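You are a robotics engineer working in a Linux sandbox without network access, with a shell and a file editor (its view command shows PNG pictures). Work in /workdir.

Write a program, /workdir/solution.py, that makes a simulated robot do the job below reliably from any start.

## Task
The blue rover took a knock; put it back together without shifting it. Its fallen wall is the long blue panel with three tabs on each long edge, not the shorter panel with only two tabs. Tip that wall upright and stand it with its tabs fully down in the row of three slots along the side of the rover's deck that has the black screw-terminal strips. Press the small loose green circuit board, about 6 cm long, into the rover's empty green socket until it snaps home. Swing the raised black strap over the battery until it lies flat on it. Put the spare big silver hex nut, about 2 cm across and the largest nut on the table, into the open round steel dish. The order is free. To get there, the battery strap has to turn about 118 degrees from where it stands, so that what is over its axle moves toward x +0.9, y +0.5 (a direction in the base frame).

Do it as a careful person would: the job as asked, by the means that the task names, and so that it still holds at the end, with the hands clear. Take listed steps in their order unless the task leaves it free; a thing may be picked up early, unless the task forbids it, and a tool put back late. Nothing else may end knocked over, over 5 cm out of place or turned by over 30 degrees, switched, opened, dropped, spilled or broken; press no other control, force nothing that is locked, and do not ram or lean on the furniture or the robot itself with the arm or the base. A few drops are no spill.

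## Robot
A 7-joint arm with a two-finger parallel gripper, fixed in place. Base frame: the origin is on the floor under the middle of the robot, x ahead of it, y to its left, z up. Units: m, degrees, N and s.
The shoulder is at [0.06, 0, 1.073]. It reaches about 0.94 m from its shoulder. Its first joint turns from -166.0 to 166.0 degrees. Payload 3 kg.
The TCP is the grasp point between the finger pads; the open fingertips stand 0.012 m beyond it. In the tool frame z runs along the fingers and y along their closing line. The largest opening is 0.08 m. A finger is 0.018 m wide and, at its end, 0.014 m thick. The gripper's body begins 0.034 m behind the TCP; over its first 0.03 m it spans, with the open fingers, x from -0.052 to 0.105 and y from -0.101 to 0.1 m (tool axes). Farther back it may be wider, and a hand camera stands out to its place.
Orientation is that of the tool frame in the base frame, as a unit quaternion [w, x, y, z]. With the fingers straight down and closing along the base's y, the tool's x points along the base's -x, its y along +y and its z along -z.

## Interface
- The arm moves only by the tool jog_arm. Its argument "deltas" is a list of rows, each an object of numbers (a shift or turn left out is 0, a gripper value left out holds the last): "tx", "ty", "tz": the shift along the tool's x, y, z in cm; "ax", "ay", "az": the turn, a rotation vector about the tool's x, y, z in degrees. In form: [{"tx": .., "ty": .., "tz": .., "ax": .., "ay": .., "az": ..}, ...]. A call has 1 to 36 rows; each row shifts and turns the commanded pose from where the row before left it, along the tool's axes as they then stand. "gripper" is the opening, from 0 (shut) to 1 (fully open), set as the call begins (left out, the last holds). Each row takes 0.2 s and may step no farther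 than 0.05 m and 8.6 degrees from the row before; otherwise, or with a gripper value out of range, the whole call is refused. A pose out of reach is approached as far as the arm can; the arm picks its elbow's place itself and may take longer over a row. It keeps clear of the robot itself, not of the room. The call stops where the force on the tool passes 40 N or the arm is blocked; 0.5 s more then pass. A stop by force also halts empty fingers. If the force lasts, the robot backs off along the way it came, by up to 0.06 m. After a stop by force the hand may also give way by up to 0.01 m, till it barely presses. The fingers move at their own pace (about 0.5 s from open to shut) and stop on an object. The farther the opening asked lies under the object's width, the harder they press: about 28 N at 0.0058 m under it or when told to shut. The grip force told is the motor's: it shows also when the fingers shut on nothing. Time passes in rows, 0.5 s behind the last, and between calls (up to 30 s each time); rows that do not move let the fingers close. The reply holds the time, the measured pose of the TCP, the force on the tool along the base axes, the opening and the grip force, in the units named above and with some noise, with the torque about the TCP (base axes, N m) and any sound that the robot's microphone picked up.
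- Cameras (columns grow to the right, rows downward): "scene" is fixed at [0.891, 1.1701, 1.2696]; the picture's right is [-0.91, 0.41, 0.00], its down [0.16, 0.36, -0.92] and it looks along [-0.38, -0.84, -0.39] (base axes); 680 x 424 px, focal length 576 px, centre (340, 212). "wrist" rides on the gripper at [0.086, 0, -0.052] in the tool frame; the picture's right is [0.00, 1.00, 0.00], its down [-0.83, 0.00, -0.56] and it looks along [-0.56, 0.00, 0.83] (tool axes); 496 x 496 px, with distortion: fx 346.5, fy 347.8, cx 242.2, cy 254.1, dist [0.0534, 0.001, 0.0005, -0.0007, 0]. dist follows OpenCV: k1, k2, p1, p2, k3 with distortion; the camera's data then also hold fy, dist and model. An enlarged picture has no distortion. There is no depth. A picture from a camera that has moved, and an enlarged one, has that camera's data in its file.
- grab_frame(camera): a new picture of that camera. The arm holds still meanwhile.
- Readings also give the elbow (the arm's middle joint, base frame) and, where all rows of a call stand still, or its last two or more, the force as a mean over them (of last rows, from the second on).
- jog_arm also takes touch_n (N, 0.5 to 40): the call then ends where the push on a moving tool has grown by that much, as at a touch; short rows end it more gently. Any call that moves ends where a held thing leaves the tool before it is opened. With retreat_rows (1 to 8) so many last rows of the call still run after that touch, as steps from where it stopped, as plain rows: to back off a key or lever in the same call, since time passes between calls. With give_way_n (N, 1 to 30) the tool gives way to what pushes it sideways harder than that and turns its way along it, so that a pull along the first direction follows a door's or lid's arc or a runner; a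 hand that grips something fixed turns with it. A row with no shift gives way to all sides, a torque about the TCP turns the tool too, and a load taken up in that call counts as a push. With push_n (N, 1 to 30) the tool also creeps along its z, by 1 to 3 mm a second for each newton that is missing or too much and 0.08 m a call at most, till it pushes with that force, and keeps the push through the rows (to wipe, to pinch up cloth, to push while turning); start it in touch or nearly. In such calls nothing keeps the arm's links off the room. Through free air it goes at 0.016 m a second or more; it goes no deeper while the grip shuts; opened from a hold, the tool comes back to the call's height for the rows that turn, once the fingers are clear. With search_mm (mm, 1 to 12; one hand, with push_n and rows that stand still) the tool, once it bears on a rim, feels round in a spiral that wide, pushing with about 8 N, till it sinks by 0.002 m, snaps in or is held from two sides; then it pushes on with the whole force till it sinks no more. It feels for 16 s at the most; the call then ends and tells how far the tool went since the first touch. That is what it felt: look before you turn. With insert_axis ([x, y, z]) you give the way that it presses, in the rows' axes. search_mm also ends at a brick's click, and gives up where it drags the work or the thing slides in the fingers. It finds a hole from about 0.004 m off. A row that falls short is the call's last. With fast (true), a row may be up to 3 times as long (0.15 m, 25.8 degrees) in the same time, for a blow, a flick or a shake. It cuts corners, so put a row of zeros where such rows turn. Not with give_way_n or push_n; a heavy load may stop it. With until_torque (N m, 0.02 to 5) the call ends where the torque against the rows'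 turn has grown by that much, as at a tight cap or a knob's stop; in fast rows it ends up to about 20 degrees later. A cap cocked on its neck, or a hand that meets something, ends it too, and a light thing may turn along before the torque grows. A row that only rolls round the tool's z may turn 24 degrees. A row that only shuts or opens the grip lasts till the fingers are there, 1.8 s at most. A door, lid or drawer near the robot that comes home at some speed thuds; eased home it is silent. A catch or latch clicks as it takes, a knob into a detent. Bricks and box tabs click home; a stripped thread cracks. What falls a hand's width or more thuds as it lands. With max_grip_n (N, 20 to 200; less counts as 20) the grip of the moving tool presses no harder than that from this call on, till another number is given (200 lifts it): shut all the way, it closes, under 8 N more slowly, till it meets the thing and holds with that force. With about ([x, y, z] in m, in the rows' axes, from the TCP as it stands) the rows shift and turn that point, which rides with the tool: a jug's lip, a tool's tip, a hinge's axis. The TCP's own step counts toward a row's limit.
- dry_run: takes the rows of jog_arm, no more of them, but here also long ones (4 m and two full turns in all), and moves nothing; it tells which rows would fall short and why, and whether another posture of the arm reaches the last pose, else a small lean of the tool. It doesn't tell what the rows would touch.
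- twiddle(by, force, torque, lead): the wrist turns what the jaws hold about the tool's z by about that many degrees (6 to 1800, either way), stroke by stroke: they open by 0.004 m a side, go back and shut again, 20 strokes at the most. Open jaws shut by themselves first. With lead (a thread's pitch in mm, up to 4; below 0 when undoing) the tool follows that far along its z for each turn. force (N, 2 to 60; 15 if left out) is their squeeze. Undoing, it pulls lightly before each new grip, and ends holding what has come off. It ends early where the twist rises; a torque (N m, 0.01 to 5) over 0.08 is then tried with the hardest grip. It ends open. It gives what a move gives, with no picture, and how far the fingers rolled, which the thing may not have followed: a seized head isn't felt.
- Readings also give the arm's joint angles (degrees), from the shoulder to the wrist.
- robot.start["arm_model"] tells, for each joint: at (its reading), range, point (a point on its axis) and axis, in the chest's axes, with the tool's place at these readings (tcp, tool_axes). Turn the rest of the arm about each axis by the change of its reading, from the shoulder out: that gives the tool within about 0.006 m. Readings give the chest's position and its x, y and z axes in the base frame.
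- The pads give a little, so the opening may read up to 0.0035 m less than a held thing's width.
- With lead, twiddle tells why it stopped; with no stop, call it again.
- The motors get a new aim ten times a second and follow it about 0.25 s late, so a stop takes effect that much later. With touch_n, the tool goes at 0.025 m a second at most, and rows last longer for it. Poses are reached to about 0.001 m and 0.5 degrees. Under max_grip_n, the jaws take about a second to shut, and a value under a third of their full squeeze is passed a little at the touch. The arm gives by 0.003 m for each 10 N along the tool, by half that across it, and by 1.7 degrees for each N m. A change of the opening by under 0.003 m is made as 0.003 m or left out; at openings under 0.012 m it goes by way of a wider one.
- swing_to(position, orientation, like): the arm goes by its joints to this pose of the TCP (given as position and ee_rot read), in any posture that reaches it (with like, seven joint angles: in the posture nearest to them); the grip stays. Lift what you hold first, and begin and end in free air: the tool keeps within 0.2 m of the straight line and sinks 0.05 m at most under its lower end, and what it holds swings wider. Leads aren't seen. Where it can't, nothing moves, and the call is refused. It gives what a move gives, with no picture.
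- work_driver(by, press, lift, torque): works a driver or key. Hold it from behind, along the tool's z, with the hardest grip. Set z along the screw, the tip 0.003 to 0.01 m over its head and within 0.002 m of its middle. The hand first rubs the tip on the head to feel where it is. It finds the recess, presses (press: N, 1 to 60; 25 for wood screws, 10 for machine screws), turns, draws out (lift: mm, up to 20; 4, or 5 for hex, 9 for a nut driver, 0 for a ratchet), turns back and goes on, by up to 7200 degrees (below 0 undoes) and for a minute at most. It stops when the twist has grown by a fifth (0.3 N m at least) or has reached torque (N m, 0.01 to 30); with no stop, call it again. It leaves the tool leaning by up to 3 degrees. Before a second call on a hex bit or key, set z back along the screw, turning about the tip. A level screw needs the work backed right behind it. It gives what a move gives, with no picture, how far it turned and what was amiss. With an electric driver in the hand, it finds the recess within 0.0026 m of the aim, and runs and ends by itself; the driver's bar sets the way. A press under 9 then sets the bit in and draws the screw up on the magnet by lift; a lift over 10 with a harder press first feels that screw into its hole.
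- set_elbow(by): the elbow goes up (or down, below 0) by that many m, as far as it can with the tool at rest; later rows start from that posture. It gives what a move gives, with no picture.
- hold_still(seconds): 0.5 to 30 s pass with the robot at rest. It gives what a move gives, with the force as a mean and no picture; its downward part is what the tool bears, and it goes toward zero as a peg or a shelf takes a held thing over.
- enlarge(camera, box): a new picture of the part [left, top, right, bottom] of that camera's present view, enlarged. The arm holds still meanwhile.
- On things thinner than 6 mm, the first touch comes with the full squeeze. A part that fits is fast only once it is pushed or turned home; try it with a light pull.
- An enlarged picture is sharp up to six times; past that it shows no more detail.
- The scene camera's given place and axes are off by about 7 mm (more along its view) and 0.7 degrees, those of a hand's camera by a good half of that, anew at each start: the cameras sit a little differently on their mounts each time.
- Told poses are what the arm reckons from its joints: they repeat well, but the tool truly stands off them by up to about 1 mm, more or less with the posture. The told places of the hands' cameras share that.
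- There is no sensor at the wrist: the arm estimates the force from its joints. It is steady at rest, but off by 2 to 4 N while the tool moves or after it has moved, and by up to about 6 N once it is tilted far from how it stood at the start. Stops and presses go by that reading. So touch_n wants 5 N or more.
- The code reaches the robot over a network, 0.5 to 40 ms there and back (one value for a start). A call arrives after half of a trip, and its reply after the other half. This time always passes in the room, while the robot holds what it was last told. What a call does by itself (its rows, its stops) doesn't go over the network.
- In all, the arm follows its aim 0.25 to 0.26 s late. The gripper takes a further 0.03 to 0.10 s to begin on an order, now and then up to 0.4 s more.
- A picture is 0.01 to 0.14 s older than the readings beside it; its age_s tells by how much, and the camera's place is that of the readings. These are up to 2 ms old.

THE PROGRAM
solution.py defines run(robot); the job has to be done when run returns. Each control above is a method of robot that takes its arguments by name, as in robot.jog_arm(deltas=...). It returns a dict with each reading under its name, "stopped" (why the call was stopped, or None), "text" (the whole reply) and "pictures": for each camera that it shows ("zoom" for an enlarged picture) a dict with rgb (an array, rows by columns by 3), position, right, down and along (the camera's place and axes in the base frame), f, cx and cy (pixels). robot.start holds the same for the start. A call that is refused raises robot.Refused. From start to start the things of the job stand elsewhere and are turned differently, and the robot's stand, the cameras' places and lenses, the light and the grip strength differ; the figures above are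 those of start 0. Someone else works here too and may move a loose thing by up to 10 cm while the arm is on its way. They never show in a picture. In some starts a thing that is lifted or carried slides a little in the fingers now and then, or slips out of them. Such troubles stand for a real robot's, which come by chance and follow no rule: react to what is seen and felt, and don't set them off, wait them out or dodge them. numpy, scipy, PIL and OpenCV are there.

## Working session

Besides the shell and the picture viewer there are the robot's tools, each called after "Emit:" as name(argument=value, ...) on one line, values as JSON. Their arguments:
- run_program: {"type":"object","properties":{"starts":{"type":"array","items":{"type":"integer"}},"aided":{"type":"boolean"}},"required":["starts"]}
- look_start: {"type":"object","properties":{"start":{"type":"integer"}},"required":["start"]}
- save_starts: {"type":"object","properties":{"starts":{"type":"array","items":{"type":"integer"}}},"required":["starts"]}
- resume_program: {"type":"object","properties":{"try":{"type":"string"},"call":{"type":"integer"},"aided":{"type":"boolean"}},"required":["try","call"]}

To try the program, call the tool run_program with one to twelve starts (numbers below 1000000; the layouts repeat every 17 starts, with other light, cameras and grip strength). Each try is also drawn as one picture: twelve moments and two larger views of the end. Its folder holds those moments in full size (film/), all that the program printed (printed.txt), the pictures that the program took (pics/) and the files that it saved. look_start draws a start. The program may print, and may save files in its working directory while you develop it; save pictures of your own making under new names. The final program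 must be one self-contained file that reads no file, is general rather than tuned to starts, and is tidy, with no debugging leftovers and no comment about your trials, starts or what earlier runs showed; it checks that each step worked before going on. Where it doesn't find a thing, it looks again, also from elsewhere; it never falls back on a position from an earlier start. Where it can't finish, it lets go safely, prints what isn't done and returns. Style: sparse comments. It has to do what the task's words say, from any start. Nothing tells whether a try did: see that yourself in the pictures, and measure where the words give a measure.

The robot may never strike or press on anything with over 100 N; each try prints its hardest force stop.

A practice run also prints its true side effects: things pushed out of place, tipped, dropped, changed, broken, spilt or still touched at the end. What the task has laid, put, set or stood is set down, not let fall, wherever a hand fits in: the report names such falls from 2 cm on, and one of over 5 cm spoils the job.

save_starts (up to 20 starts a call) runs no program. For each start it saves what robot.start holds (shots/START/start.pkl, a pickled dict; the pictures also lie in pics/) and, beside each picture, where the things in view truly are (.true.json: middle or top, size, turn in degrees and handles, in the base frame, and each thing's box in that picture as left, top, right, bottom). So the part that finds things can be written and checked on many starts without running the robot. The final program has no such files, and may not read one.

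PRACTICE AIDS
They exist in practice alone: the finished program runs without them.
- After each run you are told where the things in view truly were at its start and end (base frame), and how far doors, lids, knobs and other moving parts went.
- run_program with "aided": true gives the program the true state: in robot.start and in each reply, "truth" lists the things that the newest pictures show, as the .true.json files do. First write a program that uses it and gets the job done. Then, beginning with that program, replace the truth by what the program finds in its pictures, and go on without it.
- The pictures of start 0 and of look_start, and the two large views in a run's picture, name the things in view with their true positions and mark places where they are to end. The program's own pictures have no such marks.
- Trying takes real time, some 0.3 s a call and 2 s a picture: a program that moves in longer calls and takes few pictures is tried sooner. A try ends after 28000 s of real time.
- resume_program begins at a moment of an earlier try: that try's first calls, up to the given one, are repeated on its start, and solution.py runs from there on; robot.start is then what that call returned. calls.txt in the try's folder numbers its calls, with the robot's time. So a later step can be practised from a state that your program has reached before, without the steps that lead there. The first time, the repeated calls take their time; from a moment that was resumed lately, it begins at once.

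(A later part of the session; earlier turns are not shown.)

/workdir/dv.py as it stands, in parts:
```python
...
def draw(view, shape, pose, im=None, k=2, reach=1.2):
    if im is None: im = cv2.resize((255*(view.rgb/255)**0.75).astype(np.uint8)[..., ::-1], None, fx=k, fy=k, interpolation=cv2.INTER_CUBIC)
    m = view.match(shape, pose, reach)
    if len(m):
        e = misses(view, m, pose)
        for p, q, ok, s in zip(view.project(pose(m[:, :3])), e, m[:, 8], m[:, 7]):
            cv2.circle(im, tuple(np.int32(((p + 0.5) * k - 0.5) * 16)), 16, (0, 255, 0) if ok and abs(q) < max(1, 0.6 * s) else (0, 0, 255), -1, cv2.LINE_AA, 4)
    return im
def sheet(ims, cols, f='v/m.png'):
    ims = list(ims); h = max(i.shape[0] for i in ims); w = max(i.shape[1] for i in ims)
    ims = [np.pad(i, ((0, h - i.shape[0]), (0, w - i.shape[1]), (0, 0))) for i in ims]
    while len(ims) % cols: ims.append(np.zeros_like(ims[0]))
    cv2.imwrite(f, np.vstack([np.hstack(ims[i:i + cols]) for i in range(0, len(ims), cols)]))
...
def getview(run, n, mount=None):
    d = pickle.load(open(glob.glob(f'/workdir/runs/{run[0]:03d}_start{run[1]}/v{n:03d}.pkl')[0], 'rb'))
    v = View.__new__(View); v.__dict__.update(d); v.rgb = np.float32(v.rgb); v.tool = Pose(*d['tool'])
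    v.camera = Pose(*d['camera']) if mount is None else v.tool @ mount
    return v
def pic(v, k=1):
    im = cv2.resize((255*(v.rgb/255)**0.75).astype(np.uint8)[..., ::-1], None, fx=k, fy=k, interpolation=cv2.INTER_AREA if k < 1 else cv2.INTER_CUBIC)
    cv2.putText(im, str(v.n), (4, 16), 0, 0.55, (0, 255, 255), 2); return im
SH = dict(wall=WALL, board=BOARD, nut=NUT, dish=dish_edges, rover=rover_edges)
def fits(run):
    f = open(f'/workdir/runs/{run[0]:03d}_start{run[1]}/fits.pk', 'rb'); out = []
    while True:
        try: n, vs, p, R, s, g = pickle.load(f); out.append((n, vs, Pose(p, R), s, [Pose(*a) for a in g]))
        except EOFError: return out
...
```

Emit:
run_program(starts=[1,2,3,4,5,6,7,8], aided=true)

```text
start 1: the program ran to its end; ended at 152 s after 117 calls; force stops 0; side effects: none; picture: runs/015_start1/film.png
truly, at the start (base frame, m): slotted wall panel middle [0.269, 0.518, 0.746], turned -60.0 degrees; far deck slots top [0.508, 0.282, 0.812], turned 120.0 degrees; rover chassis middle [0.574, 0.429, 0.805], turned 120.0 degrees; battery strap middle [0.61, 0.269, 0.88], turned to 120.0 degrees (shut -3.0, open 170.0); nut middle [0.403, 0.615, 0.744], turned 135.0 degrees; steel parts dish middle [0.332, 0.709, 0.752], turned 137.0 degrees; motor nut middle [0.573, 0.241, 0.827], turned 120.0 degrees; motor nut middle [0.595, 0.254, 0.827], turned 120.0 degrees; motor nut middle [0.587, 0.214, 0.827], turned 120.0 degrees; rover battery middle [0.636, 0.307, 0.839], turned 120.0 degrees; motor nut middle [0.611, 0.226, 0.827], turned 120.0 degrees
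truly, at the end (base frame, m): slotted wall panel middle [0.286, 0.528, 0.746], turned -61.0 degrees; far deck slots top [0.508, 0.282, 0.812], turned 120.0 degrees; rover chassis middle [0.574, 0.429, 0.805], turned 120.0 degrees; battery strap middle [0.651, 0.293, 0.852], turned to -0.4 degrees (shut -3.0, open 170.0); nut middle [0.332, 0.709, 0.751], turned 135.0 degrees; steel parts dish middle [0.332, 0.709, 0.752], turned 138.0 degrees; work lamp switch middle [0.113, 0.585, 0.774], slid to 0.008 (shut 0.0, open 0.008); alcohol pad tin middle [0.184, 0.721, 0.749], turned 135.0 degrees; work lamp cord middle [0.077, 0.701, 0.754]; nail brush middle [0.297, 0.806, 0.757], turned -155.0 degrees; brass wool middle [0.17, 0.806, 0.76], slid to -0.0 (shut 0.0, open 0.011); brass wool pot middle [0.17, 0.806, 0.752], turned 135.0 degrees; work lamp plug middle [-0.002, 0.712, 0.782], turned 135.0 degrees; controller module middle [0.642, 0.41, 0.848], turned 120.0 degrees; solder reel middle [0.296, 0.918, 0.77], turned 135.0 degrees; wire offcut middle [0.557, 0.786, 0.741], turned 100.0 degrees
truly, parts that move: battery strap turns from -3 (shut) to 170 (open) degrees: 120 at the start, -0.4 to 120 on the way, -0.4 at the end; drive wheel turns from 0 (shut) to 360 (open) degrees: 0 at the start, 0 to 0 on the way, 0 at the end; test button slides from 0 (shut) to 1 (open) mm: -0 at the start, -0 to -0 on the way, -0 at the end; brass wool slides from 0 (shut) to 11 (open) mm: -0 at the start, -0 to -0 on the way, -0 at the end; work lamp switch slides from 0 (shut) to 8 (open) mm: 8 at the start, 8 to 8 on the way, 8 at the end; glue gun trigger slides from 0 (shut) to 8 (open) mm: -0 at the start, -0 to -0 on the way, -0 at the end; reverse switch slides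 from 0 (shut) to 3 (open) mm: 0 at the start, 0 to 0 on the way, 0 at the end; light switch slides from 0 (shut) to 3 (open) mm: 0 at the start, 0 to 0 on the way, 0 at the end
wrapped a move ended early: stopped in row 6: the held thing left the tool; the commanded pose is now the measured one
wrapped a move ended early: stopped in row 12: the held thing left the tool; the commanded pose is now the measured one

start 2: the program ran to its end; ended at 278 s after 224 calls; force stops 0; side effects: none; picture: runs/015_start2/film.png
truly, at the start (base frame, m): slotted wall panel middle [0.198, 0.518, 0.746], turned -60.0 degrees; rover chassis middle [0.504, 0.429, 0.805], turned 120.0 degrees; battery strap middle [0.54, 0.269, 0.88], turned to 120.0 degrees (shut -3.0, open 170.0); nut middle [0.332, 0.615, 0.744], turned 135.0 degrees; steel parts dish middle [0.283, 0.72, 0.752], turned -36.0 degrees; motor nut middle [0.517, 0.214, 0.827], turned 120.0 degrees; motor nut middle [0.503, 0.241, 0.827], turned 120.0 degrees; motor nut middle [0.54, 0.226, 0.827], turned 120.0 degrees; motor nut middle [0.524, 0.254, 0.827], turned 120.0 degrees; drive wheel middle [0.484, 0.212, 0.778], turned to 0.0 degrees (shut 0.0, open 360.0); balance board middle [0.59, 0.032, 0.744], turned 135.0 degrees; balance wire middle [0.622, 0.156, 0.798]; balance wire middle [0.625, 0.157, 0.799]; balance wire middle [0.627, 0.158, 0.798]; balance wire middle [0.63, 0.16, 0.798]; balance board lead middle [0.624, 0.003, 0.746]
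truly, at the end (base frame, m): slotted wall panel middle [0.441, 0.275, 0.862], turned 120.0 degrees; rover chassis middle [0.504, 0.429, 0.805], turned 120.0 degrees; battery strap middle [0.58, 0.293, 0.852], turned to -0.4 degrees (shut -3.0, open 170.0); nut middle [0.283, 0.72, 0.751], turned 135.0 degrees; steel parts dish middle [0.283, 0.72, 0.752], turned -36.0 degrees; motor nut middle [0.503, 0.241, 0.827], turned 120.0 degrees; motor nut middle [0.524, 0.254, 0.827], turned 120.0 degrees; motor nut middle [0.516, 0.214, 0.827], turned 120.0 degrees; motor nut middle [0.54, 0.226, 0.827], turned 120.0 degrees; rover battery middle [0.565, 0.307, 0.839], turned 120.0 degrees; timber stand middle [0.559, 0.321, 0.776], turned 120.0 degrees; controller module middle [0.57, 0.411, 0.849], turned 120.0 degrees; balance wire middle [0.622, 0.156, 0.798]; balance wire middle [0.625, 0.157, 0.799]; balance wire middle [0.627, 0.158, 0.798]; balance wire middle [0.63, 0.16, 0.798]
truly, parts that move: battery strap turns from -3 (shut) to 170 (open) degrees: 120 at the start, -0.4 to 120 on the way, -0.4 at the end; drive wheel turns from 0 (shut) to 360 (open) degrees: 0 at the start, 0 to 0 on the way, 0 at the end; test button slides from 0 (shut) to 1 (open) mm: -0 at the start, -0 to -0 on the way, -0 at the end; brass wool slides from 0 (shut) to 11 (open) mm: -0 at the start, -0 to -0 on the way, -0 at the end; work lamp switch slides from 0 (shut) to 8 (open) mm: 8 at the start, 8 to 8 on the way, 8 at the end; reverse switch slides from 0 (shut) to 3 (open) mm: 0 at the start, 0 to 0 on the way, 0 at the end; light switch slides from 0 (shut) to 3 (open) mm: 0 at the start, 0 to 0 on the way, 0 at the end; glue gun switch slides from 0 (shut) to 8 (open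) mm: 0 at the start, 0 to 0 on the way, 0 at the end
wrapped the tabs do not go into the slots

start 3: the program ran to its end; ended at 257 s after 209 calls; force stops 0; side effects: none; picture: runs/015_start3/film.png
truly, at the start (base frame, m): slotted wall panel middle [0.269, 0.447, 0.746], turned -60.0 degrees; far deck slots top [0.508, 0.211, 0.812], turned 120.0 degrees; rover chassis middle [0.574, 0.358, 0.805], turned 120.0 degrees; battery strap middle [0.61, 0.198, 0.88], turned to 120.0 degrees (shut -3.0, open 170.0); nut middle [0.403, 0.544, 0.744], turned 135.0 degrees; steel parts dish middle [0.359, 0.651, 0.752], turned -41.0 degrees; work lamp switch middle [0.113, 0.515, 0.774], slid to 0.008 (shut 0.0, open 0.008); alcohol pad tin middle [0.184, 0.651, 0.749], turned 135.0 degrees; work lamp cord middle [0.077, 0.63, 0.754]; work lamp plug middle [-0.002, 0.641, 0.782], turned 135.0 degrees; brass wool middle [0.17, 0.735, 0.76], slid to -0.0 (shut 0.0, open 0.011); brass wool pot middle [0.17, 0.735, 0.752], turned 135.0 degrees; nail brush middle [0.297, 0.735, 0.757], turned -155.0 degrees; soldering station plug middle [-0.076, 0.716, 0.782], turned 135.0 degrees; controller module middle [0.446, 0.474, 0.742], turned 135.0 degrees; wire offcut middle [0.379, 0.716, 0.741], turned -116.0 degrees
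truly, at the end (base frame, m): slotted wall panel middle [0.518, 0.194, 0.862], turned -60.0 degrees; rover chassis middle [0.574, 0.358, 0.805], turned 120.0 degrees; battery strap middle [0.651, 0.222, 0.852], turned to -0.4 degrees (shut -3.0, open 170.0); nut middle [0.36, 0.651, 0.751], turned 135.0 degrees; steel parts dish middle [0.359, 0.651, 0.752], turned -41.0 degrees; motor nut middle [0.573, 0.17, 0.827], turned 120.0 degrees; motor nut middle [0.595, 0.183, 0.827], turned 120.0 degrees; motor nut middle [0.587, 0.143, 0.827], turned 120.0 degrees; motor nut middle [0.611, 0.155, 0.827], turned 120.0 degrees; rover battery middle [0.636, 0.236, 0.839], turned 120.0 degrees; caster nut middle [0.553, 0.326, 0.827], turned 120.0 degrees; timber stand middle [0.63, 0.251, 0.776], turned 120.0 degrees; controller module middle [0.646, 0.334, 0.846], turned 120.0 degrees; balance wire middle [0.693, 0.085, 0.798]; balance wire middle [0.696, 0.086, 0.799]; balance wire middle [0.698, 0.088, 0.798]
truly, parts that move: battery strap turns from -3 (shut) to 170 (open) degrees: 120 at the start, -0.4 to 120 on the way, -0.4 at the end; work lamp switch slides from 0 (shut) to 8 (open) mm: 8 at the start, 8 to 8 on the way, 8 at the end; brass wool slides from 0 (shut) to 11 (open) mm: -0 at the start, -0 to -0 on the way, -0 at the end; drive wheel turns from 0 (shut) to 360 (open) degrees: 0 at the start, 0 to 0 on the way, 0 at the end; drive wheel turns from 0 (shut) to 360 (open) degrees: 0 at the start, 0 to 0 on the way, 0 at the end; drive wheel turns from 0 (shut) to 360 (open) degrees: 0 at the start, 0 to 0 on the way, 0 at the end; test button slides from 0 (shut) to 1 (open) mm: -0 at the start, -0 to -0 on the way, -0 at the end; reverse switch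 slides from 0 (shut) to 3 (open) mm: 0 at the start, 0 to 0 on the way, 0 at the end
wrapped a move ended early: stopped in row 20: the held thing left the tool; the commanded pose is now the measured one
wrapped the tabs do not go into the slots

start 4: the program crashed; ended at 27 s after 26 calls; force stops 0; side effects: none; picture: runs/015_start4/film.png
truly, at the start (base frame, m): slotted wall panel middle [0.269, 0.447, 0.746], turned -60.0 degrees; rover chassis middle [0.574, 0.358, 0.805], turned 120.0 degrees; battery strap middle [0.61, 0.198, 0.88], turned to 120.0 degrees (shut -3.0, open 170.0); nut middle [0.403, 0.544, 0.744], turned 135.0 degrees; steel parts dish middle [0.324, 0.622, 0.752], turned 137.0 degrees; motor nut middle [0.587, 0.143, 0.827], turned 120.0 degrees; motor nut middle [0.611, 0.155, 0.827], turned 120.0 degrees; motor nut middle [0.573, 0.17, 0.827], turned 120.0 degrees; motor nut middle [0.595, 0.183, 0.827], turned 120.0 degrees; drive wheel middle [0.555, 0.142, 0.778], turned to 0.0 degrees (shut 0.0, open 360.0); balance wire middle [0.693, 0.085, 0.798]; balance wire middle [0.696, 0.086, 0.799]; balance wire middle [0.698, 0.088, 0.798]; balance wire middle [0.701, 0.089, 0.798]; rover battery middle [0.636, 0.236, 0.839], turned 120.0 degrees; balance board middle [0.661, -0.039, 0.744], turned 135.0 degrees
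truly, at the end (base frame, m): slotted wall panel middle [0.269, 0.447, 0.746], turned -60.0 degrees; far deck slots top [0.508, 0.211, 0.812], turned 120.0 degrees; rover chassis middle [0.574, 0.358, 0.805], turned 120.0 degrees; battery strap middle [0.61, 0.198, 0.88], turned to 120.0 degrees (shut -3.0, open 170.0); nut middle [0.403, 0.544, 0.744], turned 135.0 degrees; steel parts dish middle [0.324, 0.622, 0.752], turned 137.0 degrees; rover battery middle [0.636, 0.236, 0.839], turned 120.0 degrees; motor nut middle [0.573, 0.17, 0.827], turned 120.0 degrees; caster nut middle [0.553, 0.326, 0.827], turned 120.0 degrees; motor nut middle [0.611, 0.155, 0.827], turned 120.0 degrees; motor nut middle [0.587, 0.143, 0.827], turned 120.0 degrees; motor nut middle [0.708, 0.245, 0.827], turned 120.0 degrees; motor nut middle [0.724, 0.218, 0.827], turned 120.0 degrees; motor nut middle [0.732, 0.258, 0.827], turned 120.0 degrees; motor nut middle [0.747, 0.232, 0.827], turned 120.0 degrees; timber stand middle [0.63, 0.251, 0.776], turned 120.0 degrees
truly, parts that move: battery strap turns from -3 (shut) to 170 (open) degrees: 120 at the start, 120 to 120 on the way, 120 at the end; drive wheel turns from 0 (shut) to 360 (open) degrees: 0 at the start, 0 to 0 on the way, 0 at the end; test button slides from 0 (shut) to 1 (open) mm: -0 at the start, -0 to -0 on the way, -0 at the end
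Traceback (most recent call last):
  File "solution.py", line 846, in run
    job.find_rover()
    ~~~~~~~~~~~~~~^^
  File "solution.py", line 577, in find_rover
    return self.calibrate(rover, view)
           ~~~~~~~~~~~~~~^^^^^^^^^^^^^
  File "solution.py", line 876, in wrapped
    try: r = f(self, *a, **k)
             ~^^^^^^^^^^^^^^^
  File "solution.py", line 592, in calibrate
    raise Trouble('the views of the rover disagree')
<run_path>.Trouble: the views of the rover disagree

start 5: the program ran to its end; ended at 144 s after 113 calls; force stops 0; side effects: none; picture: runs/015_start5/film.png
truly, at the start (base frame, m): slotted wall panel middle [0.234, 0.482, 0.746], turned -60.0 degrees; rover chassis middle [0.539, 0.393, 0.805], turned 120.0 degrees; battery strap middle [0.575, 0.234, 0.88], turned to 120.0 degrees (shut -3.0, open 170.0); nut middle [0.368, 0.58, 0.744], turned 135.0 degrees; steel parts dish middle [0.32, 0.685, 0.752], turned 142.0 degrees; motor nut middle [0.552, 0.179, 0.827], turned 120.0 degrees; motor nut middle [0.538, 0.205, 0.827], turned 120.0 degrees; motor nut middle [0.575, 0.19, 0.827], turned 120.0 degrees; motor nut middle [0.559, 0.219, 0.827], turned 120.0 degrees; drive wheel middle [0.52, 0.177, 0.778], turned to 0.0 degrees (shut 0.0, open 360.0); balance wire middle [0.657, 0.121, 0.798]; balance wire middle [0.66, 0.121, 0.799]; balance board middle [0.626, -0.004, 0.744], turned 135.0 degrees; balance wire middle [0.663, 0.123, 0.798]; balance wire middle [0.665, 0.124, 0.798]; balance board lead middle [0.66, -0.032, 0.746]
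truly, at the end (base frame, m): slotted wall panel middle [0.255, 0.409, 0.746], turned -60.0 degrees; rover chassis middle [0.539, 0.393, 0.805], turned 120.0 degrees; battery strap middle [0.616, 0.257, 0.852], turned to -0.4 degrees (shut -3.0, open 170.0); nut middle [0.32, 0.685, 0.751], turned 135.0 degrees; steel parts dish middle [0.32, 0.686, 0.752], turned 143.0 degrees; work lamp switch middle [0.078, 0.55, 0.774], slid to 0.008 (shut 0.0, open 0.008); alcohol pad tin middle [0.148, 0.686, 0.749], turned 135.0 degrees; work lamp cord middle [0.041, 0.665, 0.754]; work lamp plug middle [-0.037, 0.677, 0.782], turned 135.0 degrees; brass wool pot middle [0.134, 0.771, 0.752], turned 135.0 degrees; nail brush middle [0.262, 0.771, 0.757], turned -155.0 degrees; controller module middle [0.605, 0.376, 0.85], turned 120.0 degrees; timber stand middle [0.595, 0.286, 0.776], turned 120.0 degrees
truly, parts that move: battery strap turns from -3 (shut) to 170 (open) degrees: 120 at the start, -0.4 to 120 on the way, -0.4 at the end; drive wheel turns from 0 (shut) to 360 (open) degrees: 0 at the start, 0 to 0 on the way, 0 at the end; test button slides from 0 (shut) to 1 (open) mm: -0 at the start, -0 to -0 on the way, -0 at the end; work lamp switch slides from 0 (shut) to 8 (open) mm: 8 at the start, 8 to 8 on the way, 8 at the end; brass wool slides from 0 (shut) to 11 (open) mm: -0 at the start, -0 to -0 on the way, -0 at the end; glue gun trigger slides from 0 (shut) to 8 (open) mm: -0 at the start, -0 to -0 on the way, -0 at the end; reverse switch slides from 0 (shut) to 3 (open) mm: 0 at the start, 0 to 0 on the way, 0 at the end; light switch slides from 0 (shut) to 3 (open) mm: 0 at the start, 0 to 0 on the way, 0 at the end
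wrapped a move ended early: stopped in row 6: the held thing left the tool; the commanded pose is now the measured one
wrapped a move ended early: stopped in row 5: the force on the tool changed by as much as was asked; the commanded pose now lies on the row's line, as far along as the tool got

start 6: the program ran to its end; ended at 264 s after 208 calls; force stops 0; side effects: none; picture: runs/015_start6/film.png
truly, at the start (base frame, m): slotted wall panel middle [0.269, 0.447, 0.746], turned -60.0 degrees; far deck slots top [0.508, 0.211, 0.812], turned 120.0 degrees; rover chassis middle [0.574, 0.358, 0.805], turned 120.0 degrees; battery strap middle [0.61, 0.198, 0.88], turned to 120.0 degrees (shut -3.0, open 170.0); nut middle [0.403, 0.544, 0.744], turned 135.0 degrees; steel parts dish middle [0.34, 0.633, 0.752], turned 50.0 degrees; rover battery middle [0.636, 0.236, 0.839], turned 120.0 degrees; motor nut middle [0.573, 0.17, 0.827], turned 120.0 degrees; motor nut middle [0.595, 0.183, 0.827], turned 120.0 degrees; motor nut middle [0.587, 0.143, 0.827], turned 120.0 degrees; motor nut middle [0.611, 0.155, 0.827], turned 120.0 degrees; timber stand middle [0.63, 0.251, 0.776], turned 120.0 degrees; drive wheel middle [0.555, 0.142, 0.778], turned to 0.0 degrees (shut 0.0, open 360.0); motor nut middle [0.708, 0.245, 0.827], turned 120.0 degrees; motor nut middle [0.732, 0.258, 0.827], turned 120.0 degrees; motor nut middle [0.724, 0.218, 0.827], turned 120.0 degrees
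truly, at the end (base frame, m): slotted wall panel middle [0.519, 0.194, 0.862], turned -60.0 degrees; rover chassis middle [0.574, 0.358, 0.805], turned 120.0 degrees; battery strap middle [0.651, 0.222, 0.852], turned to -0.4 degrees (shut -3.0, open 170.0); nut middle [0.342, 0.632, 0.751], turned 137.0 degrees; steel parts dish middle [0.341, 0.633, 0.752], turned 50.0 degrees; motor nut middle [0.573, 0.17, 0.827], turned 120.0 degrees; motor nut middle [0.595, 0.183, 0.827], turned 120.0 degrees; motor nut middle [0.587, 0.143, 0.827], turned 120.0 degrees; motor nut middle [0.611, 0.155, 0.827], turned 120.0 degrees; rover battery middle [0.636, 0.236, 0.839], turned 120.0 degrees; caster nut middle [0.553, 0.326, 0.827], turned 120.0 degrees; timber stand middle [0.63, 0.251, 0.776], turned 120.0 degrees; controller module middle [0.64, 0.341, 0.849], turned 120.0 degrees; balance wire middle [0.693, 0.085, 0.798]; balance wire middle [0.696, 0.086, 0.799]; balance wire middle [0.698, 0.088, 0.798]
truly, parts that move: battery strap turns from -3 (shut) to 170 (open) degrees: 120 at the start, -0.4 to 120 on the way, -0.4 at the end; drive wheel turns from 0 (shut) to 360 (open) degrees: 0 at the start, 0 to 0 on the way, 0 at the end; test button slides from 0 (shut) to 1 (open) mm: -0 at the start, -0 to -0 on the way, -0 at the end; brass wool slides from 0 (shut) to 11 (open) mm: -0 at the start, -0 to -0 on the way, -0 at the end; work lamp switch slides from 0 (shut) to 8 (open) mm: 8 at the start, 8 to 8 on the way, 8 at the end; reverse switch slides from 0 (shut) to 3 (open) mm: 0 at the start, 0 to 0 on the way, 0 at the end; light switch slides from 0 (shut) to 3 (open) mm: 0 at the start, 0 to 0 on the way, 0 at the end; glue gun switch slides from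 0 (shut) to 8 (open) mm: 0 at the start, 0 to 0 on the way, 0 at the end
wrapped the tabs do not go into the slots

start 7: the program ran to its end; ended at 244 s after 188 calls; force stops 0; side effects: none; picture: runs/015_start7/film.png
truly, at the start (base frame, m): slotted wall panel middle [0.198, 0.447, 0.746], turned -60.0 degrees; far deck slots top [0.438, 0.211, 0.812], turned 120.0 degrees; rover chassis middle [0.504, 0.358, 0.805], turned 120.0 degrees; battery strap middle [0.54, 0.198, 0.88], turned to 120.0 degrees (shut -3.0, open 170.0); nut middle [0.332, 0.544, 0.744], turned 135.0 degrees; steel parts dish middle [0.238, 0.606, 0.752], turned -43.0 degrees; motor nut middle [0.503, 0.17, 0.827], turned 120.0 degrees; motor nut middle [0.517, 0.143, 0.827], turned 120.0 degrees; motor nut middle [0.524, 0.183, 0.827], turned 120.0 degrees; motor nut middle [0.54, 0.155, 0.827], turned 120.0 degrees; rover battery middle [0.565, 0.236, 0.839], turned 120.0 degrees; drive wheel middle [0.484, 0.142, 0.778], turned to 0.0 degrees (shut 0.0, open 360.0); caster nut middle [0.482, 0.326, 0.827], turned 120.0 degrees; balance wire middle [0.622, 0.085, 0.798]; motor nut middle [0.637, 0.245, 0.827], turned 120.0 degrees; balance wire middle [0.625, 0.086, 0.799]
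truly, at the end (base frame, m): slotted wall panel middle [0.441, 0.205, 0.849], turned 120.0 degrees; rover chassis middle [0.504, 0.358, 0.805], turned 120.0 degrees; battery strap middle [0.58, 0.222, 0.852], turned to -0.4 degrees (shut -3.0, open 170.0); nut middle [0.239, 0.606, 0.751], turned 135.0 degrees; steel parts dish middle [0.238, 0.606, 0.752], turned -43.0 degrees; motor nut middle [0.503, 0.17, 0.827], turned 120.0 degrees; motor nut middle [0.517, 0.143, 0.827], turned 120.0 degrees; motor nut middle [0.524, 0.183, 0.827], turned 120.0 degrees; motor nut middle [0.54, 0.155, 0.827], turned 120.0 degrees; rover battery middle [0.565, 0.236, 0.839], turned 120.0 degrees; caster nut middle [0.482, 0.326, 0.827], turned 120.0 degrees; test button middle [0.506, 0.333, 0.835], slid to -0.0 (shut 0.0, open 0.001); controller module middle [0.57, 0.341, 0.849], turned 120.0 degrees; motor nut middle [0.637, 0.245, 0.827], turned 120.0 degrees; timber stand middle [0.559, 0.251, 0.776], turned 120.0 degrees; motor nut middle [0.653, 0.218, 0.827], turned 120.0 degrees
truly, parts that move: battery strap turns from -3 (shut) to 170 (open) degrees: 120 at the start, -0.4 to 120 on the way, -0.4 at the end; drive wheel turns from 0 (shut) to 360 (open) degrees: 0 at the start, 0 to 0 on the way, 0 at the end; test button slides from 0 (shut) to 1 (open) mm: -0 at the start, -0 to -0 on the way, -0 at the end; work lamp switch slides from 0 (shut) to 8 (open) mm: 8 at the start, 8 to 8 on the way, 8 at the end; brass wool slides from 0 (shut) to 11 (open) mm: -0 at the start, -0 to -0 on the way, -0 at the end; reverse switch slides from 0 (shut) to 3 (open) mm: 0 at the start, 0 to 0 on the way, 0 at the end; light switch slides from 0 (shut) to 3 (open) mm: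 0 at the start, 0 to 0 on the way, 0 at the end; glue gun trigger slides from 0 (shut) to 8 (open) mm: -0 at the start, -0 to -0 on the way, -0 at the end

start 8: the program ran to its end; ended at 292 s after 240 calls; force stops 0; side effects: none; picture: runs/015_start8/film.png
truly, at the start (base frame, m): slotted wall panel middle [0.198, 0.447, 0.746], turned -60.0 degrees; far deck slots top [0.438, 0.211, 0.812], turned 120.0 degrees; rover chassis middle [0.504, 0.358, 0.805], turned 120.0 degrees; battery strap middle [0.54, 0.198, 0.88], turned to 120.0 degrees (shut -3.0, open 170.0); nut middle [0.332, 0.544, 0.744], turned 135.0 degrees; steel parts dish middle [0.279, 0.637, 0.752], turned -135.0 degrees; caster nut middle [0.482, 0.326, 0.827], turned 120.0 degrees; rover battery middle [0.565, 0.236, 0.839], turned 120.0 degrees; motor nut middle [0.524, 0.183, 0.827], turned 120.0 degrees; motor nut middle [0.503, 0.17, 0.827], turned 120.0 degrees; motor nut middle [0.54, 0.155, 0.827], turned 120.0 degrees; motor nut middle [0.517, 0.143, 0.827], turned 120.0 degrees; timber stand middle [0.559, 0.251, 0.776], turned 120.0 degrees; motor nut middle [0.637, 0.245, 0.827], turned 120.0 degrees; motor nut middle [0.661, 0.258, 0.827], turned 120.0 degrees; motor nut middle [0.653, 0.218, 0.827], turned 120.0 degrees
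truly, at the end (base frame, m): slotted wall panel middle [0.447, 0.194, 0.862], turned -60.0 degrees; far deck slots top [0.438, 0.211, 0.812], turned 120.0 degrees; rover chassis middle [0.504, 0.358, 0.805], turned 120.0 degrees; battery strap middle [0.58, 0.222, 0.852], turned to -0.4 degrees (shut -3.0, open 170.0); nut middle [0.28, 0.637, 0.751], turned 122.0 degrees; steel parts dish middle [0.279, 0.637, 0.752], turned -135.0 degrees; motor nut middle [0.503, 0.17, 0.827], turned 120.0 degrees; motor nut middle [0.524, 0.183, 0.827], turned 120.0 degrees; motor nut middle [0.517, 0.143, 0.827], turned 120.0 degrees; motor nut middle [0.54, 0.155, 0.827], turned 120.0 degrees; rover battery middle [0.565, 0.236, 0.839], turned 120.0 degrees; caster nut middle [0.482, 0.326, 0.827], turned 120.0 degrees; timber stand middle [0.559, 0.251, 0.776], turned 120.0 degrees; controller module middle [0.57, 0.341, 0.849], turned 121.0 degrees; balance wire middle [0.622, 0.085, 0.798]; balance wire middle [0.625, 0.086, 0.799]
truly, parts that move: battery strap turns from -3 (shut) to 170 (open) degrees: 120 at the start, -0.4 to 120 on the way, -0.4 at the end; test button slides from 0 (shut) to 1 (open) mm: -0 at the start, -0 to -0 on the way, -0 at the end; drive wheel turns from 0 (shut) to 360 (open) degrees: 0 at the start, 0 to 0 on the way, 0 at the end; brass wool slides from 0 (shut) to 11 (open) mm: -0 at the start, -0 to -0 on the way, -0 at the end; work lamp switch slides from 0 (shut) to 8 (open) mm: 8 at the start, 8 to 8 on the way, 8 at the end; reverse switch slides from 0 (shut) to 3 (open) mm: 0 at the start, 0 to 0 on the way, 0 at the end; light switch slides from 0 (shut) to 3 (open) mm: 0 at the start, 0 to 0 on the way, 0 at the end; glue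 gun trigger slides from 0 (shut) to 8 (open) mm: -0 at the start, -0 to -0 on the way, -0 at the end
wrapped the tabs do not go into the slots
```

```bash
cd /workdir && for s in 1 5; do echo "== $s"; cut -c1-200 runs/015_start$s/trace.txt | tail -n +7; done
```

```text
== 1
   fit dish v8 0.99 <[332.1  709.3  739.82] z[0. 0. 1.] yaw-0.11>
v8 locate dish <[332.1  709.3  739.82] z[0. 0. 1.] yaw-0.11>
   fit nut v10 0.91 <[402.99 615.46 743.82] z[0. 0. 1.] yaw-15.40>
v10 locate nut <[402.99 615.46 743.82] z[0. 0. 1.] yaw-15.40>
   fit nut v11 0.98 <[403.09 615.28 743.82] z[0. 0. 1.] yaw-15.31>
v11 still_there (nut) -> True
v11 lower -0.22 err [-0.32  0.8   0.22] [-0.11 -0.23 -0.03] at [402.4 615.8 752.6] F[ 0.1 -0.7  0.5] gap 30.0  
v11 grip (0) at [402.4 615.8 752.6] F[-0.1 -0.2  0. ] gap 15.5  
   fit dish v12 0.97 <[331.25 709.06 739.82] z[0. 0. 1.] yaw-0.12>
v12 still_there (dish) -> True
v12 lower 7.78 err [-0.71 -0.17 -7.78] [-0.09 -0.07 -0.03] at [331.6 709.7 759.6] F[0.1 1.7 2.1] gap 15.5  stopped in row 6: the force on the tool changed by as much a
v12 grip (22.50) at [331.6 709.7 759.6] F[0.  1.7 1.7] gap 22.4  
   fit dish v14 0.80 <[330.91 709.98 739.82] z[0. 0. 1.] yaw0.09>
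v14 locate dish <[330.91 709.98 739.82] z[0. 0. 1.] yaw0.09>
   fit nut v15 0.99 <[331.52 710.14 750.82] z[0. 0. 1.] yaw-15.07>
v15 nut_is_in_dish () -> True
v15 stow_nut () -> None
   fit rover v16 0.89 <[507.9  283.4  824.67] z[0. 0. 1.] yaw30.06>
v17 measure_rover <[-0.03  0.51 -0.15] z[0. 0. 1.] yaw-0.03>
   fit board v19 0.89 <[445.07 544.7  740.62] z[0. 0. 1.] yaw-45.20>
v19 locate board <[445.07 544.7  740.62] z[0. 0. 1.] yaw-45.20>
   fit board v20 0.85 <[445.5  545.19 740.62] z[0. 0. 1.] yaw-45.26>
v20 still_there (board) -> True
v20 lower 4.68 err [ 0.   -0.28 -4.68] [ 0.21 -0.09  0.02] at [445.3 545.  752.5] F[1.2 0.  0.7] gap 33.0  stopped in row 14: the force on the tool changed by as much 
v20 grip (0) at [445.4 545.1 752.7] F[1.2 0.3 0. ] gap 19.5  
   fit board v21 0.73 <[444.97 544.54 770.26] z[-0.  0.  1.] yaw-45.38>
v21 held_pose (board) -> <[ 0.35 -0.09 12.24] z[ 0. -0. -1.] yaw-179.90>
   fit board v22 0.57 <[638.1  415.34 903.65] z[ 0.04 -0.08  1.  ] yaw-59.62>
v22 held_pose (board) -> <[ 3.64 -0.28 11.45] z[-0.09 -0.   -1.  ] yaw179.92>
  !! None stopped in row 6: the held thing left the tool; the commanded pose is now the measured one at [642.  409.9 864.5] F[0.1 0.4 1.1] gap 0.0  stopped in row 6: the held thing left the tool; the 
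settle(<[641.73 410.33 864.7 ] z[ 0. -0. -1.] yaw119.98>, 0.35, 25) RAISED Trouble('a move ended early: stopped in row 6: the held thing left the tool; the commanded pose is now the measured one')
seat_board() RAISED Trouble('a move ended early: stopped in row 6: the held thing left the tool; the commanded pose is now the measured one')
v22 grip (7.00) at [641.9 410.  864.4] F[0.  0.4 1.3] gap 5.9  
   fit rover v23 0.98 <[508.24 282.21 824.43] z[0. 0. 1.] yaw30.13>
v25 measure_rover <[-0.33 -0.68 -0.38] z[0. 0. 1.] yaw0.03>
   fit wall v27 0.99 <[269.19 519.04 746.17] z[0. 0. 1.] yaw119.72>
v27 locate wall <[269.19 519.04 746.17] z[0. 0. 1.] yaw119.72>
   fit wall v28 0.99 <[269.03 518.42 746.17] z[0. 0. 1.] yaw119.67>
v28 still_there (wall) -> True
v28 grip (0) at [231.  505.  756.2] F[0.  1.1 0.5] gap 36.3  
  !! None stopped in row 12: the held thing left the tool; the commanded pose is now the measured one at [278.  532.6 819.2] F[ 0.   0.5 -0.6] gap 0.0  stopped in row 12: the held thing left the tool;
tip_wall() RAISED Trouble('a move ended early: stopped in row 12: the held thing left the tool; the commanded pose is now the measured one')
stand_wall() RAISED Trouble('a move ended early: stopped in row 12: the held thing left the tool; the commanded pose is now the measured one')
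v28 grip (7.00) at [278.  532.7 819.2] F[ 0.6 -0.4  0.1] gap 5.9  
== 5
   fit dish v8 0.94 <[319.87 685.17 739.61] z[0. 0. 1.] yaw-0.16>
v8 locate dish <[319.87 685.17 739.61] z[0. 0. 1.] yaw-0.16>
   fit nut v10 0.90 <[366.91 580.46 743.61] z[0. 0. 1.] yaw43.84>
v10 locate nut <[366.91 580.46 743.61] z[0. 0. 1.] yaw43.84>
   fit nut v11 0.96 <[366.8  579.98 743.61] z[0. 0. 1.] yaw44.43>
v11 still_there (nut) -> True
v11 lower 0.29 err [ 0.45 -0.54 -0.29] [-0.02 -0.16 -0.04] at [367.2 579.4 752.9] F[-1.1  0.7  0.6] gap 29.9  
v11 grip (0) at [367.4 579.5 752.4] F[-0.9  0.4  1.4] gap 15.7  
   fit dish v12 0.96 <[318.96 684.89 739.61] z[0. 0. 1.] yaw-0.18>
v12 still_there (dish) -> True
v12 lower 7.69 err [-0.22 -0.39 -7.69] [-0.02 -0.16 -0.04] at [319.4 685.  759.3] F[-1.6  0.4  2.5] gap 15.7  stopped in row 9: the force on the tool changed by as much a
v12 grip (22.70) at [319.4 685.  759.2] F[-1.3  0.9  1.6] gap 22.7  
   fit dish v14 0.82 <[318.86 686.22 739.61] z[0. 0. 1.] yaw0.08>
v14 locate dish <[318.86 686.22 739.61] z[0. 0. 1.] yaw0.08>
   fit nut v15 0.96 <[319.22 686.04 750.61] z[0. 0. 1.] yaw45.27>
v15 nut_is_in_dish () -> True
v15 stow_nut () -> None
   fit rover v16 0.88 <[472.22 247.82 824.51] z[0. 0. 1.] yaw30.17>
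v17 measure_rover <[-0.41  0.03 -0.09] z[0. 0. 1.] yaw0.00>
   fit board v19 0.88 <[409.21 509.97 740.41] z[0. 0. 1.] yaw-45.17>
v19 locate board <[409.21 509.97 740.41] z[0. 0. 1.] yaw-45.17>
   fit board v20 0.86 <[409.23 509.89 740.41] z[0. 0. 1.] yaw-45.24>
v20 still_there (board) -> True
v20 lower 4.59 err [ 1.09 -0.66 -4.59] [ 0.11 -0.04 -0.1 ] at [408.  510.2 752.2] F[-0.9 -0.5  2. ] gap 32.8  stopped in row 13: the force on the tool changed by as much 
v20 grip (0) at [408.  510.2 752.2] F[-0.6 -0.4  1.5] gap 19.6  
   fit board v21 0.74 <[408.85 508.83 770.89] z[ 0. -0.  1.] yaw-45.19>
v21 held_pose (board) -> <[-1.28 -0.06 11.21] z[-0. -0. -1.] yaw-179.94>
   fit board v22 0.56 <[605.6  376.56 903.66] z[ 0. -0.  1.] yaw-59.67>
v22 held_pose (board) -> <[-0.74  0.04 10.84] z[-0. -0. -1.] yaw-179.92>
  !! None stopped in row 6: the held thing left the tool; the commanded pose is now the measured one at [604.6 377.6 864.4] F[-0.6  0.5  0.7] gap 0.0  stopped in row 6: the held thing left the tool; t
settle(<[603.82 377.75 863.65] z[ 0. -0. -1.] yaw120.25>, 0.35, 25) RAISED Trouble('a move ended early: stopped in row 6: the held thing left the tool; the commanded pose is now the measured one')
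seat_board() RAISED Trouble('a move ended early: stopped in row 6: the held thing left the tool; the commanded pose is now the measured one')
v22 grip (7.00) at [604.5 377.5 864. ] F[-0.2  0.5 -0.1] gap 5.9  
   fit rover v23 0.98 <[472.52 247.24 824.48] z[0. 0. 1.] yaw30.04>
v25 measure_rover <[-0.44 -0.62 -0.13] z[0. 0. 1.] yaw-0.12>
   fit wall v27 0.99 <[232.79 484.25 745.96] z[0. 0. 1.] yaw119.81>
v27 locate wall <[232.79 484.25 745.96] z[0. 0. 1.] yaw119.81>
   fit wall v28 0.98 <[233.01 482.71 745.96] z[0. 0. 1.] yaw119.88>
v28 still_there (wall) -> True
tip_wall() RAISED Trouble("a move ended early: stopped in row 5: the force on the tool changed by as much as was asked; the commanded pose now lies on the row's line, as far along as the tool got")
stand_wall() RAISED Trouble("a move ended early: stopped in row 5: the force on the tool changed by as much as was asked; the commanded pose now lies on the row's line, as far along as the tool got")
v28 grip (62.80) at [188.9 465.  766. ] F[-2.  -0.5  1.2] gap 62.8  
```

```bash
cd /workdir && for s in 2 3; do echo "== $s"; cut -c1-170 runs/015_start$s/trace.txt | grep -n -A100 "seat_board" | head -60; done; cat runs/015_start4/trace.txt
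```

```text
== 2
46:v22 seat_board () -> None
47-   fit rover v23 0.92 <[437.22 281.67 825.05] z[0. 0. 1.] yaw30.08>
48-v25 measure_rover <[ 0.11 -0.29 -0.35] z[0. 0. 1.] yaw-0.04>
49-   fit wall v27 0.98 <[197.8  517.43 746.74] z[0. 0. 1.] yaw119.82>
50-v27 locate wall <[197.8  517.43 746.74] z[0. 0. 1.] yaw119.82>
51-   fit wall v28 0.98 <[198.43 517.51 746.74] z[0. 0. 1.] yaw119.82>
52-v28 still_there (wall) -> True
53-v28 grip (0) at [160.4 503.7 756.4] F[-0.1 -0.6  0.6] gap 36.3  
54-v28 lower 4.60 err [-4.01  0.09 -2.29] [-0.12  0.07  0.07] at [241.1 550.  817.4] F[ 0.2  0.9 -1.6] gap 36.3  stopped in row 6: the force on the tool changed by as much a
55-v28 grip (58) at [241.1 550.  817.4] F[ 0.4  0.8 -1.2] gap 58.5  
56-v28 tip_wall () -> None
57-   fit wall v30 1.00 <[235.96 539.11 776.69] z[0.86 0.51 0.  ] yaw120.44>
58-v30 locate wall <[235.96 539.11 776.69] z[0.86 0.51 0.  ] yaw120.44>
59-   fit wall v31 1.00 <[236.24 538.78 776.69] z[0.86 0.51 0.  ] yaw120.37>
60-v31 still_there (wall) -> True
61-v31 lower 0.81 err [ 0.05  0.08 -0.81] [ 0.2  -0.11  0.11] at [236.2 538.7 809. ] F[ 1.4 -0.9  0.6] gap 40.2  
62-v31 grip (0) at [236.1 538.6 809. ] F[ 0.9 -1.2  0.6] gap 12.5  
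63-   fit wall v32 0.99 <[236.1  538.14 805.65] z[0.86 0.5  0.  ] yaw120.28>
64-v32 held_pose (wall) -> <[ 0.39  0.07 33.15] z[-0. -1.  0.] yaw179.97>
65-   fit wall v33 0.74 <[437.94 275.26 882.03] z[-0.87 -0.5  -0.  ] yaw-60.24>
66-v33 held_pose (wall) -> <[ 1.77 -0.05 34.16] z[ 0. -1.  0.] yaw-179.86>
67-v33 settle err [ 0.08 -0.08  0.15] [ 0.15 -0.05 -0.04]
68-v33 lower 17.15 err [ -1.07   0.05 -17.12] [ 0.06  0.26 -0.19] at [440.9 275.5 897.7] F[ 1.3  1.  -0.2] gap 12.5  stopped in row 4: the force on the tool changed by as mu
69-v33 settle err [0.19 0.23 0.04] [ 0.15 -0.05 -0.04]
70-v33 lower 15.85 err [ -0.91   0.58 -15.83] [-0.04  0.32 -0.13] at [440.7 275.5 896.4] F[ 1.3 -0.1 -1.2] gap 12.5  stopped in row 6: the force on the tool changed by as mu
71-v33 settle err [ 0.17 -0.28  0.74] [-0.03  0.32  0.12]
72-v33 lower 14.85 err [ -0.7   -0.49 -14.83] [0.02 0.42 0.12] at [440.9 275.8 895.4] F[ 1.3 -0.2  1.2] gap 12.5  stopped in row 4: the force on the tool changed by as much 
73-v33 settle err [-0.3   0.16  0.16] [-0.1   0.22 -0.19]
74-v33 lower 17.95 err [ -0.44   0.09 -17.95] [ 0.15  0.2  -0.39] at [441.  275.4 898.5] F[ 1.1 -0.7  1.1] gap 12.5  stopped in row 4: the force on the tool changed by as mu
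75-v33 settle err [0.14 0.06 0.34] [ 0.15 -0.05  0.12]
76-v33 lower 17.55 err [ -1.11  -0.08 -17.52] [-0.11 -0.04  0.13] at [440.4 276.1 898.1] F[0.6 0.2 1.8] gap 12.5  stopped in row 4: the force on the tool changed by as much 
77-stand_wall() RAISED Trouble('the tabs do not go into the slots')
78-v33 grip (19.50) at [440.1 276.2 898.1] F[1.5 0.  0.4] gap 19.5  
== 3
35:seat_board() RAISED Trouble('a move ended early: stopped in row 20: the held thing left the tool; the commanded pose is now the measured one')
36-v21 grip (7.00) at [639.7 341.5 945. ] F[ 1.3 -0.4  0.2] gap 6.0  
37-   fit rover v22 0.95 <[507.84 211.31 824.27] z[0. 0. 1.] yaw30.47>
38-v24 measure_rover <[-0.03  0.03 -0.05] z[0. 0. 1.] yaw0.03>
39-   fit wall v26 0.99 <[269.13 446.65 745.67] z[0. 0. 1.] yaw120.03>
40-v26 locate wall <[269.13 446.65 745.67] z[0. 0. 1.] yaw120.03>
41-   fit wall v27 0.98 <[267.7  447.27 745.67] z[0. 0. 1.] yaw120.21>
42-v27 still_there (wall) -> True
43-v27 grip (0) at [229.8 432.3 755.2] F[ 1.1 -3.   0.2] gap 36.6  
44-v27 lower 5.79 err [-4.66 -0.44 -3.44] [0.09 0.34 0.28] at [309.6 479.7 816.6] F[-1.6 -0.1  4.9] gap 36.6  stopped in row 5: the force on the tool changed by as much a
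45-v27 grip (58) at [309.5 479.7 816.6] F[-1.5 -0.2  5. ] gap 58.4  
46-v27 tip_wall () -> None
47-   fit wall v29 1.00 <[303.52 472.29 775.62] z[-0.87 -0.5   0.  ] yaw-60.01>
48-v29 locate wall <[303.52 472.29 775.62] z[-0.87 -0.5   0.  ] yaw-60.01>
49-   fit wall v30 0.92 <[301.4  476.39 775.62] z[-0.87 -0.5   0.  ] yaw-60.03>
50-v30 still_there (wall) -> True
51-v30 lower 0.58 err [ 0.03 -0.22 -0.58] [-0.16 -0.04 -0.13] at [301.2 476.3 807.7] F[1.  0.  0.4] gap 40.0  
52-v30 grip (0) at [301.2 476.3 807.7] F[ 0.2 -0.3  0.5] gap 12.2  
53-   fit wall v31 0.98 <[298.26 480.55 805.02] z[-0.86 -0.5  -0.  ] yaw-59.86>
54-v31 held_pose (wall) -> <[ 5.11 -0.21 32.37] z[-0.01 -1.   -0.  ] yaw179.70>
55-   fit wall v32 0.56 <[509.26 206.06 885.73] z[-0.87 -0.5  -0.01] yaw-60.04>
56-v32 held_pose (wall) -> <[ 6.35 -0.02 30.31] z[ 0. -1. -0.] yaw-179.95>
57-v32 settle err [-0.32 -0.13  0.3 ] [0.1 0.2 0. ]
58-v32 lower 17.21 err [ -1.1    0.16 -17.18] [ 0.19 -0.11 -0.25] at [514.2 200.5 893.3] F[ 0.5 -0.4 -0.3] gap 12.6  stopped in row 4: the force on the tool changed by as mu
59-v32 settle err [-0.18  0.31 -0.  ] [ 0.34 -0.07 -0.1 ]
60-v32 lower 16.91 err [ -0.62  -0.14 -16.9 ] [ 0.41  0.29 -0.16] at [513.1 200.4 893. ] F[-0.1  0.   0. ] gap 12.4  stopped in row 5: the force on the tool changed by as mu
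61-v32 settle err [ 0.97  0.29 -0.45] [-0.11  0.06 -0.15]
62-v32 lower 17.21 err [  0.37   0.32 -17.23] [-0.11  0.06 -0.15] at [514.2 202.2 893.3] F[ 0.  -1.1 -0.9] gap 12.4  stopped in row 3: the force on the tool changed by as mu
63-v32 settle err [0.07 0.56 0.19] [-0.01  0.    0.01]
64-v32 lower 17.01 err [ -0.84   0.88 -16.99] [ 0.12  0.46 -0.15] at [515.1 200.4 893.1] F[ 0.4  0.7 -1.5] gap 12.4  stopped in row 4: the force on the tool changed by as mu
65-v32 settle err [ 0.04 -0.14  0.09] [-0.34 -0.34  0.01]
66-v32 lower 17.51 err [ -1.    -0.   -17.49] [ 0.03 -0.15  0.01] at [513.6 201.2 893.6] F[ 0.6 -1.5 -0.4] gap 12.4  stopped in row 4: the force on the tool changed by as mu
67-stand_wall() RAISED Trouble('the tabs do not go into the slots')
68-v32 grip (19.40) at [513.4 201.5 893.5] F[ 0.6 -1.6  0.4] gap 19.6  
   fit rover v0 0.88 <[504.47 203.88 834.38] z[0. 0. 1.] yaw30.41>
calibrate(<[504.47 203.88 834.38] z[0. 0. 1.] yaw30.41>, ) RAISED Trouble('the views of the rover disagree')
```

View /workdir/runs/015_start1/film.png

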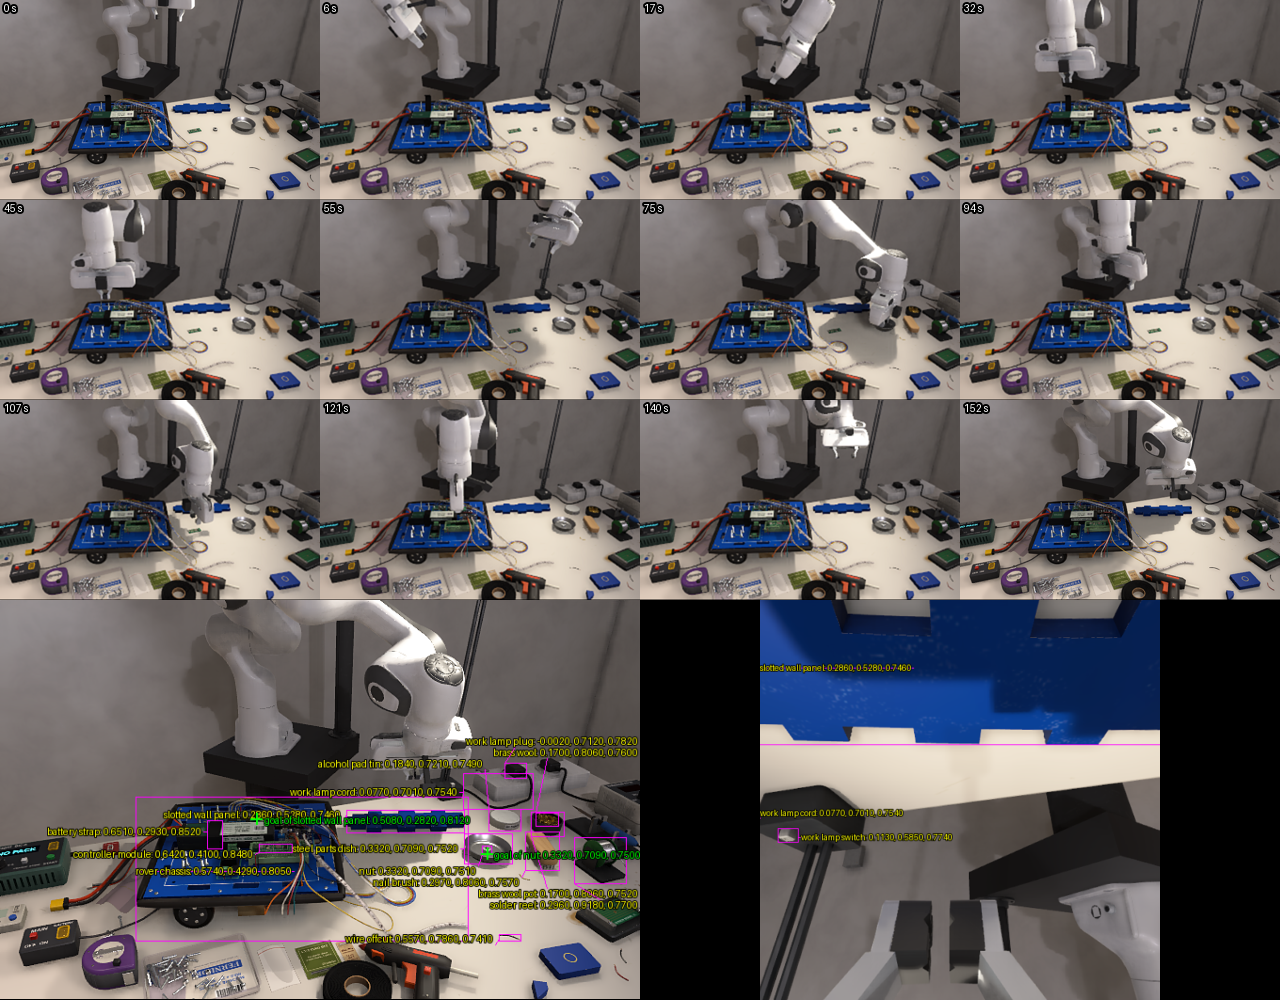

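```bash
cd /workdir && cat > t1.py <<'E'
from dv import *
ims=[]
for s,ns in ((1,(21,22,23)),(5,(21,22,23)),(3,(21,22,32))):
    F=fits((15,s))
    for n in ns:
        v=getview((15,s),n); im=pic(v,1)
        for name,vs,p,sc,g in F:
            if n in vs and name!='rover': draw(v,SH[name],p,im,1)
        ims.append(cv2.resize(im,(496,496)))
sheet(ims,3)
E
python3 t1.py; sed -n 85,100p runs/015_start1/calls.txt | cut -c1-200
```

```text
85 108.3 s jog_arm
86 111.7 s jog_arm
87 112.6 s jog_arm
88 113.9 s jog_arm
89 114.9 s hold_still
90 114.9 s enlarge
91 119.7 s jog_arm
92 120.7 s hold_still
93 120.7 s enlarge
94 122.5 s jog_arm
95 123.4 s jog_arm
96 124.8 s jog_arm
97 127.3 s jog_arm
98 128.3 s hold_still
99 128.3 s grab_frame
100 128.3 s enlarge
```

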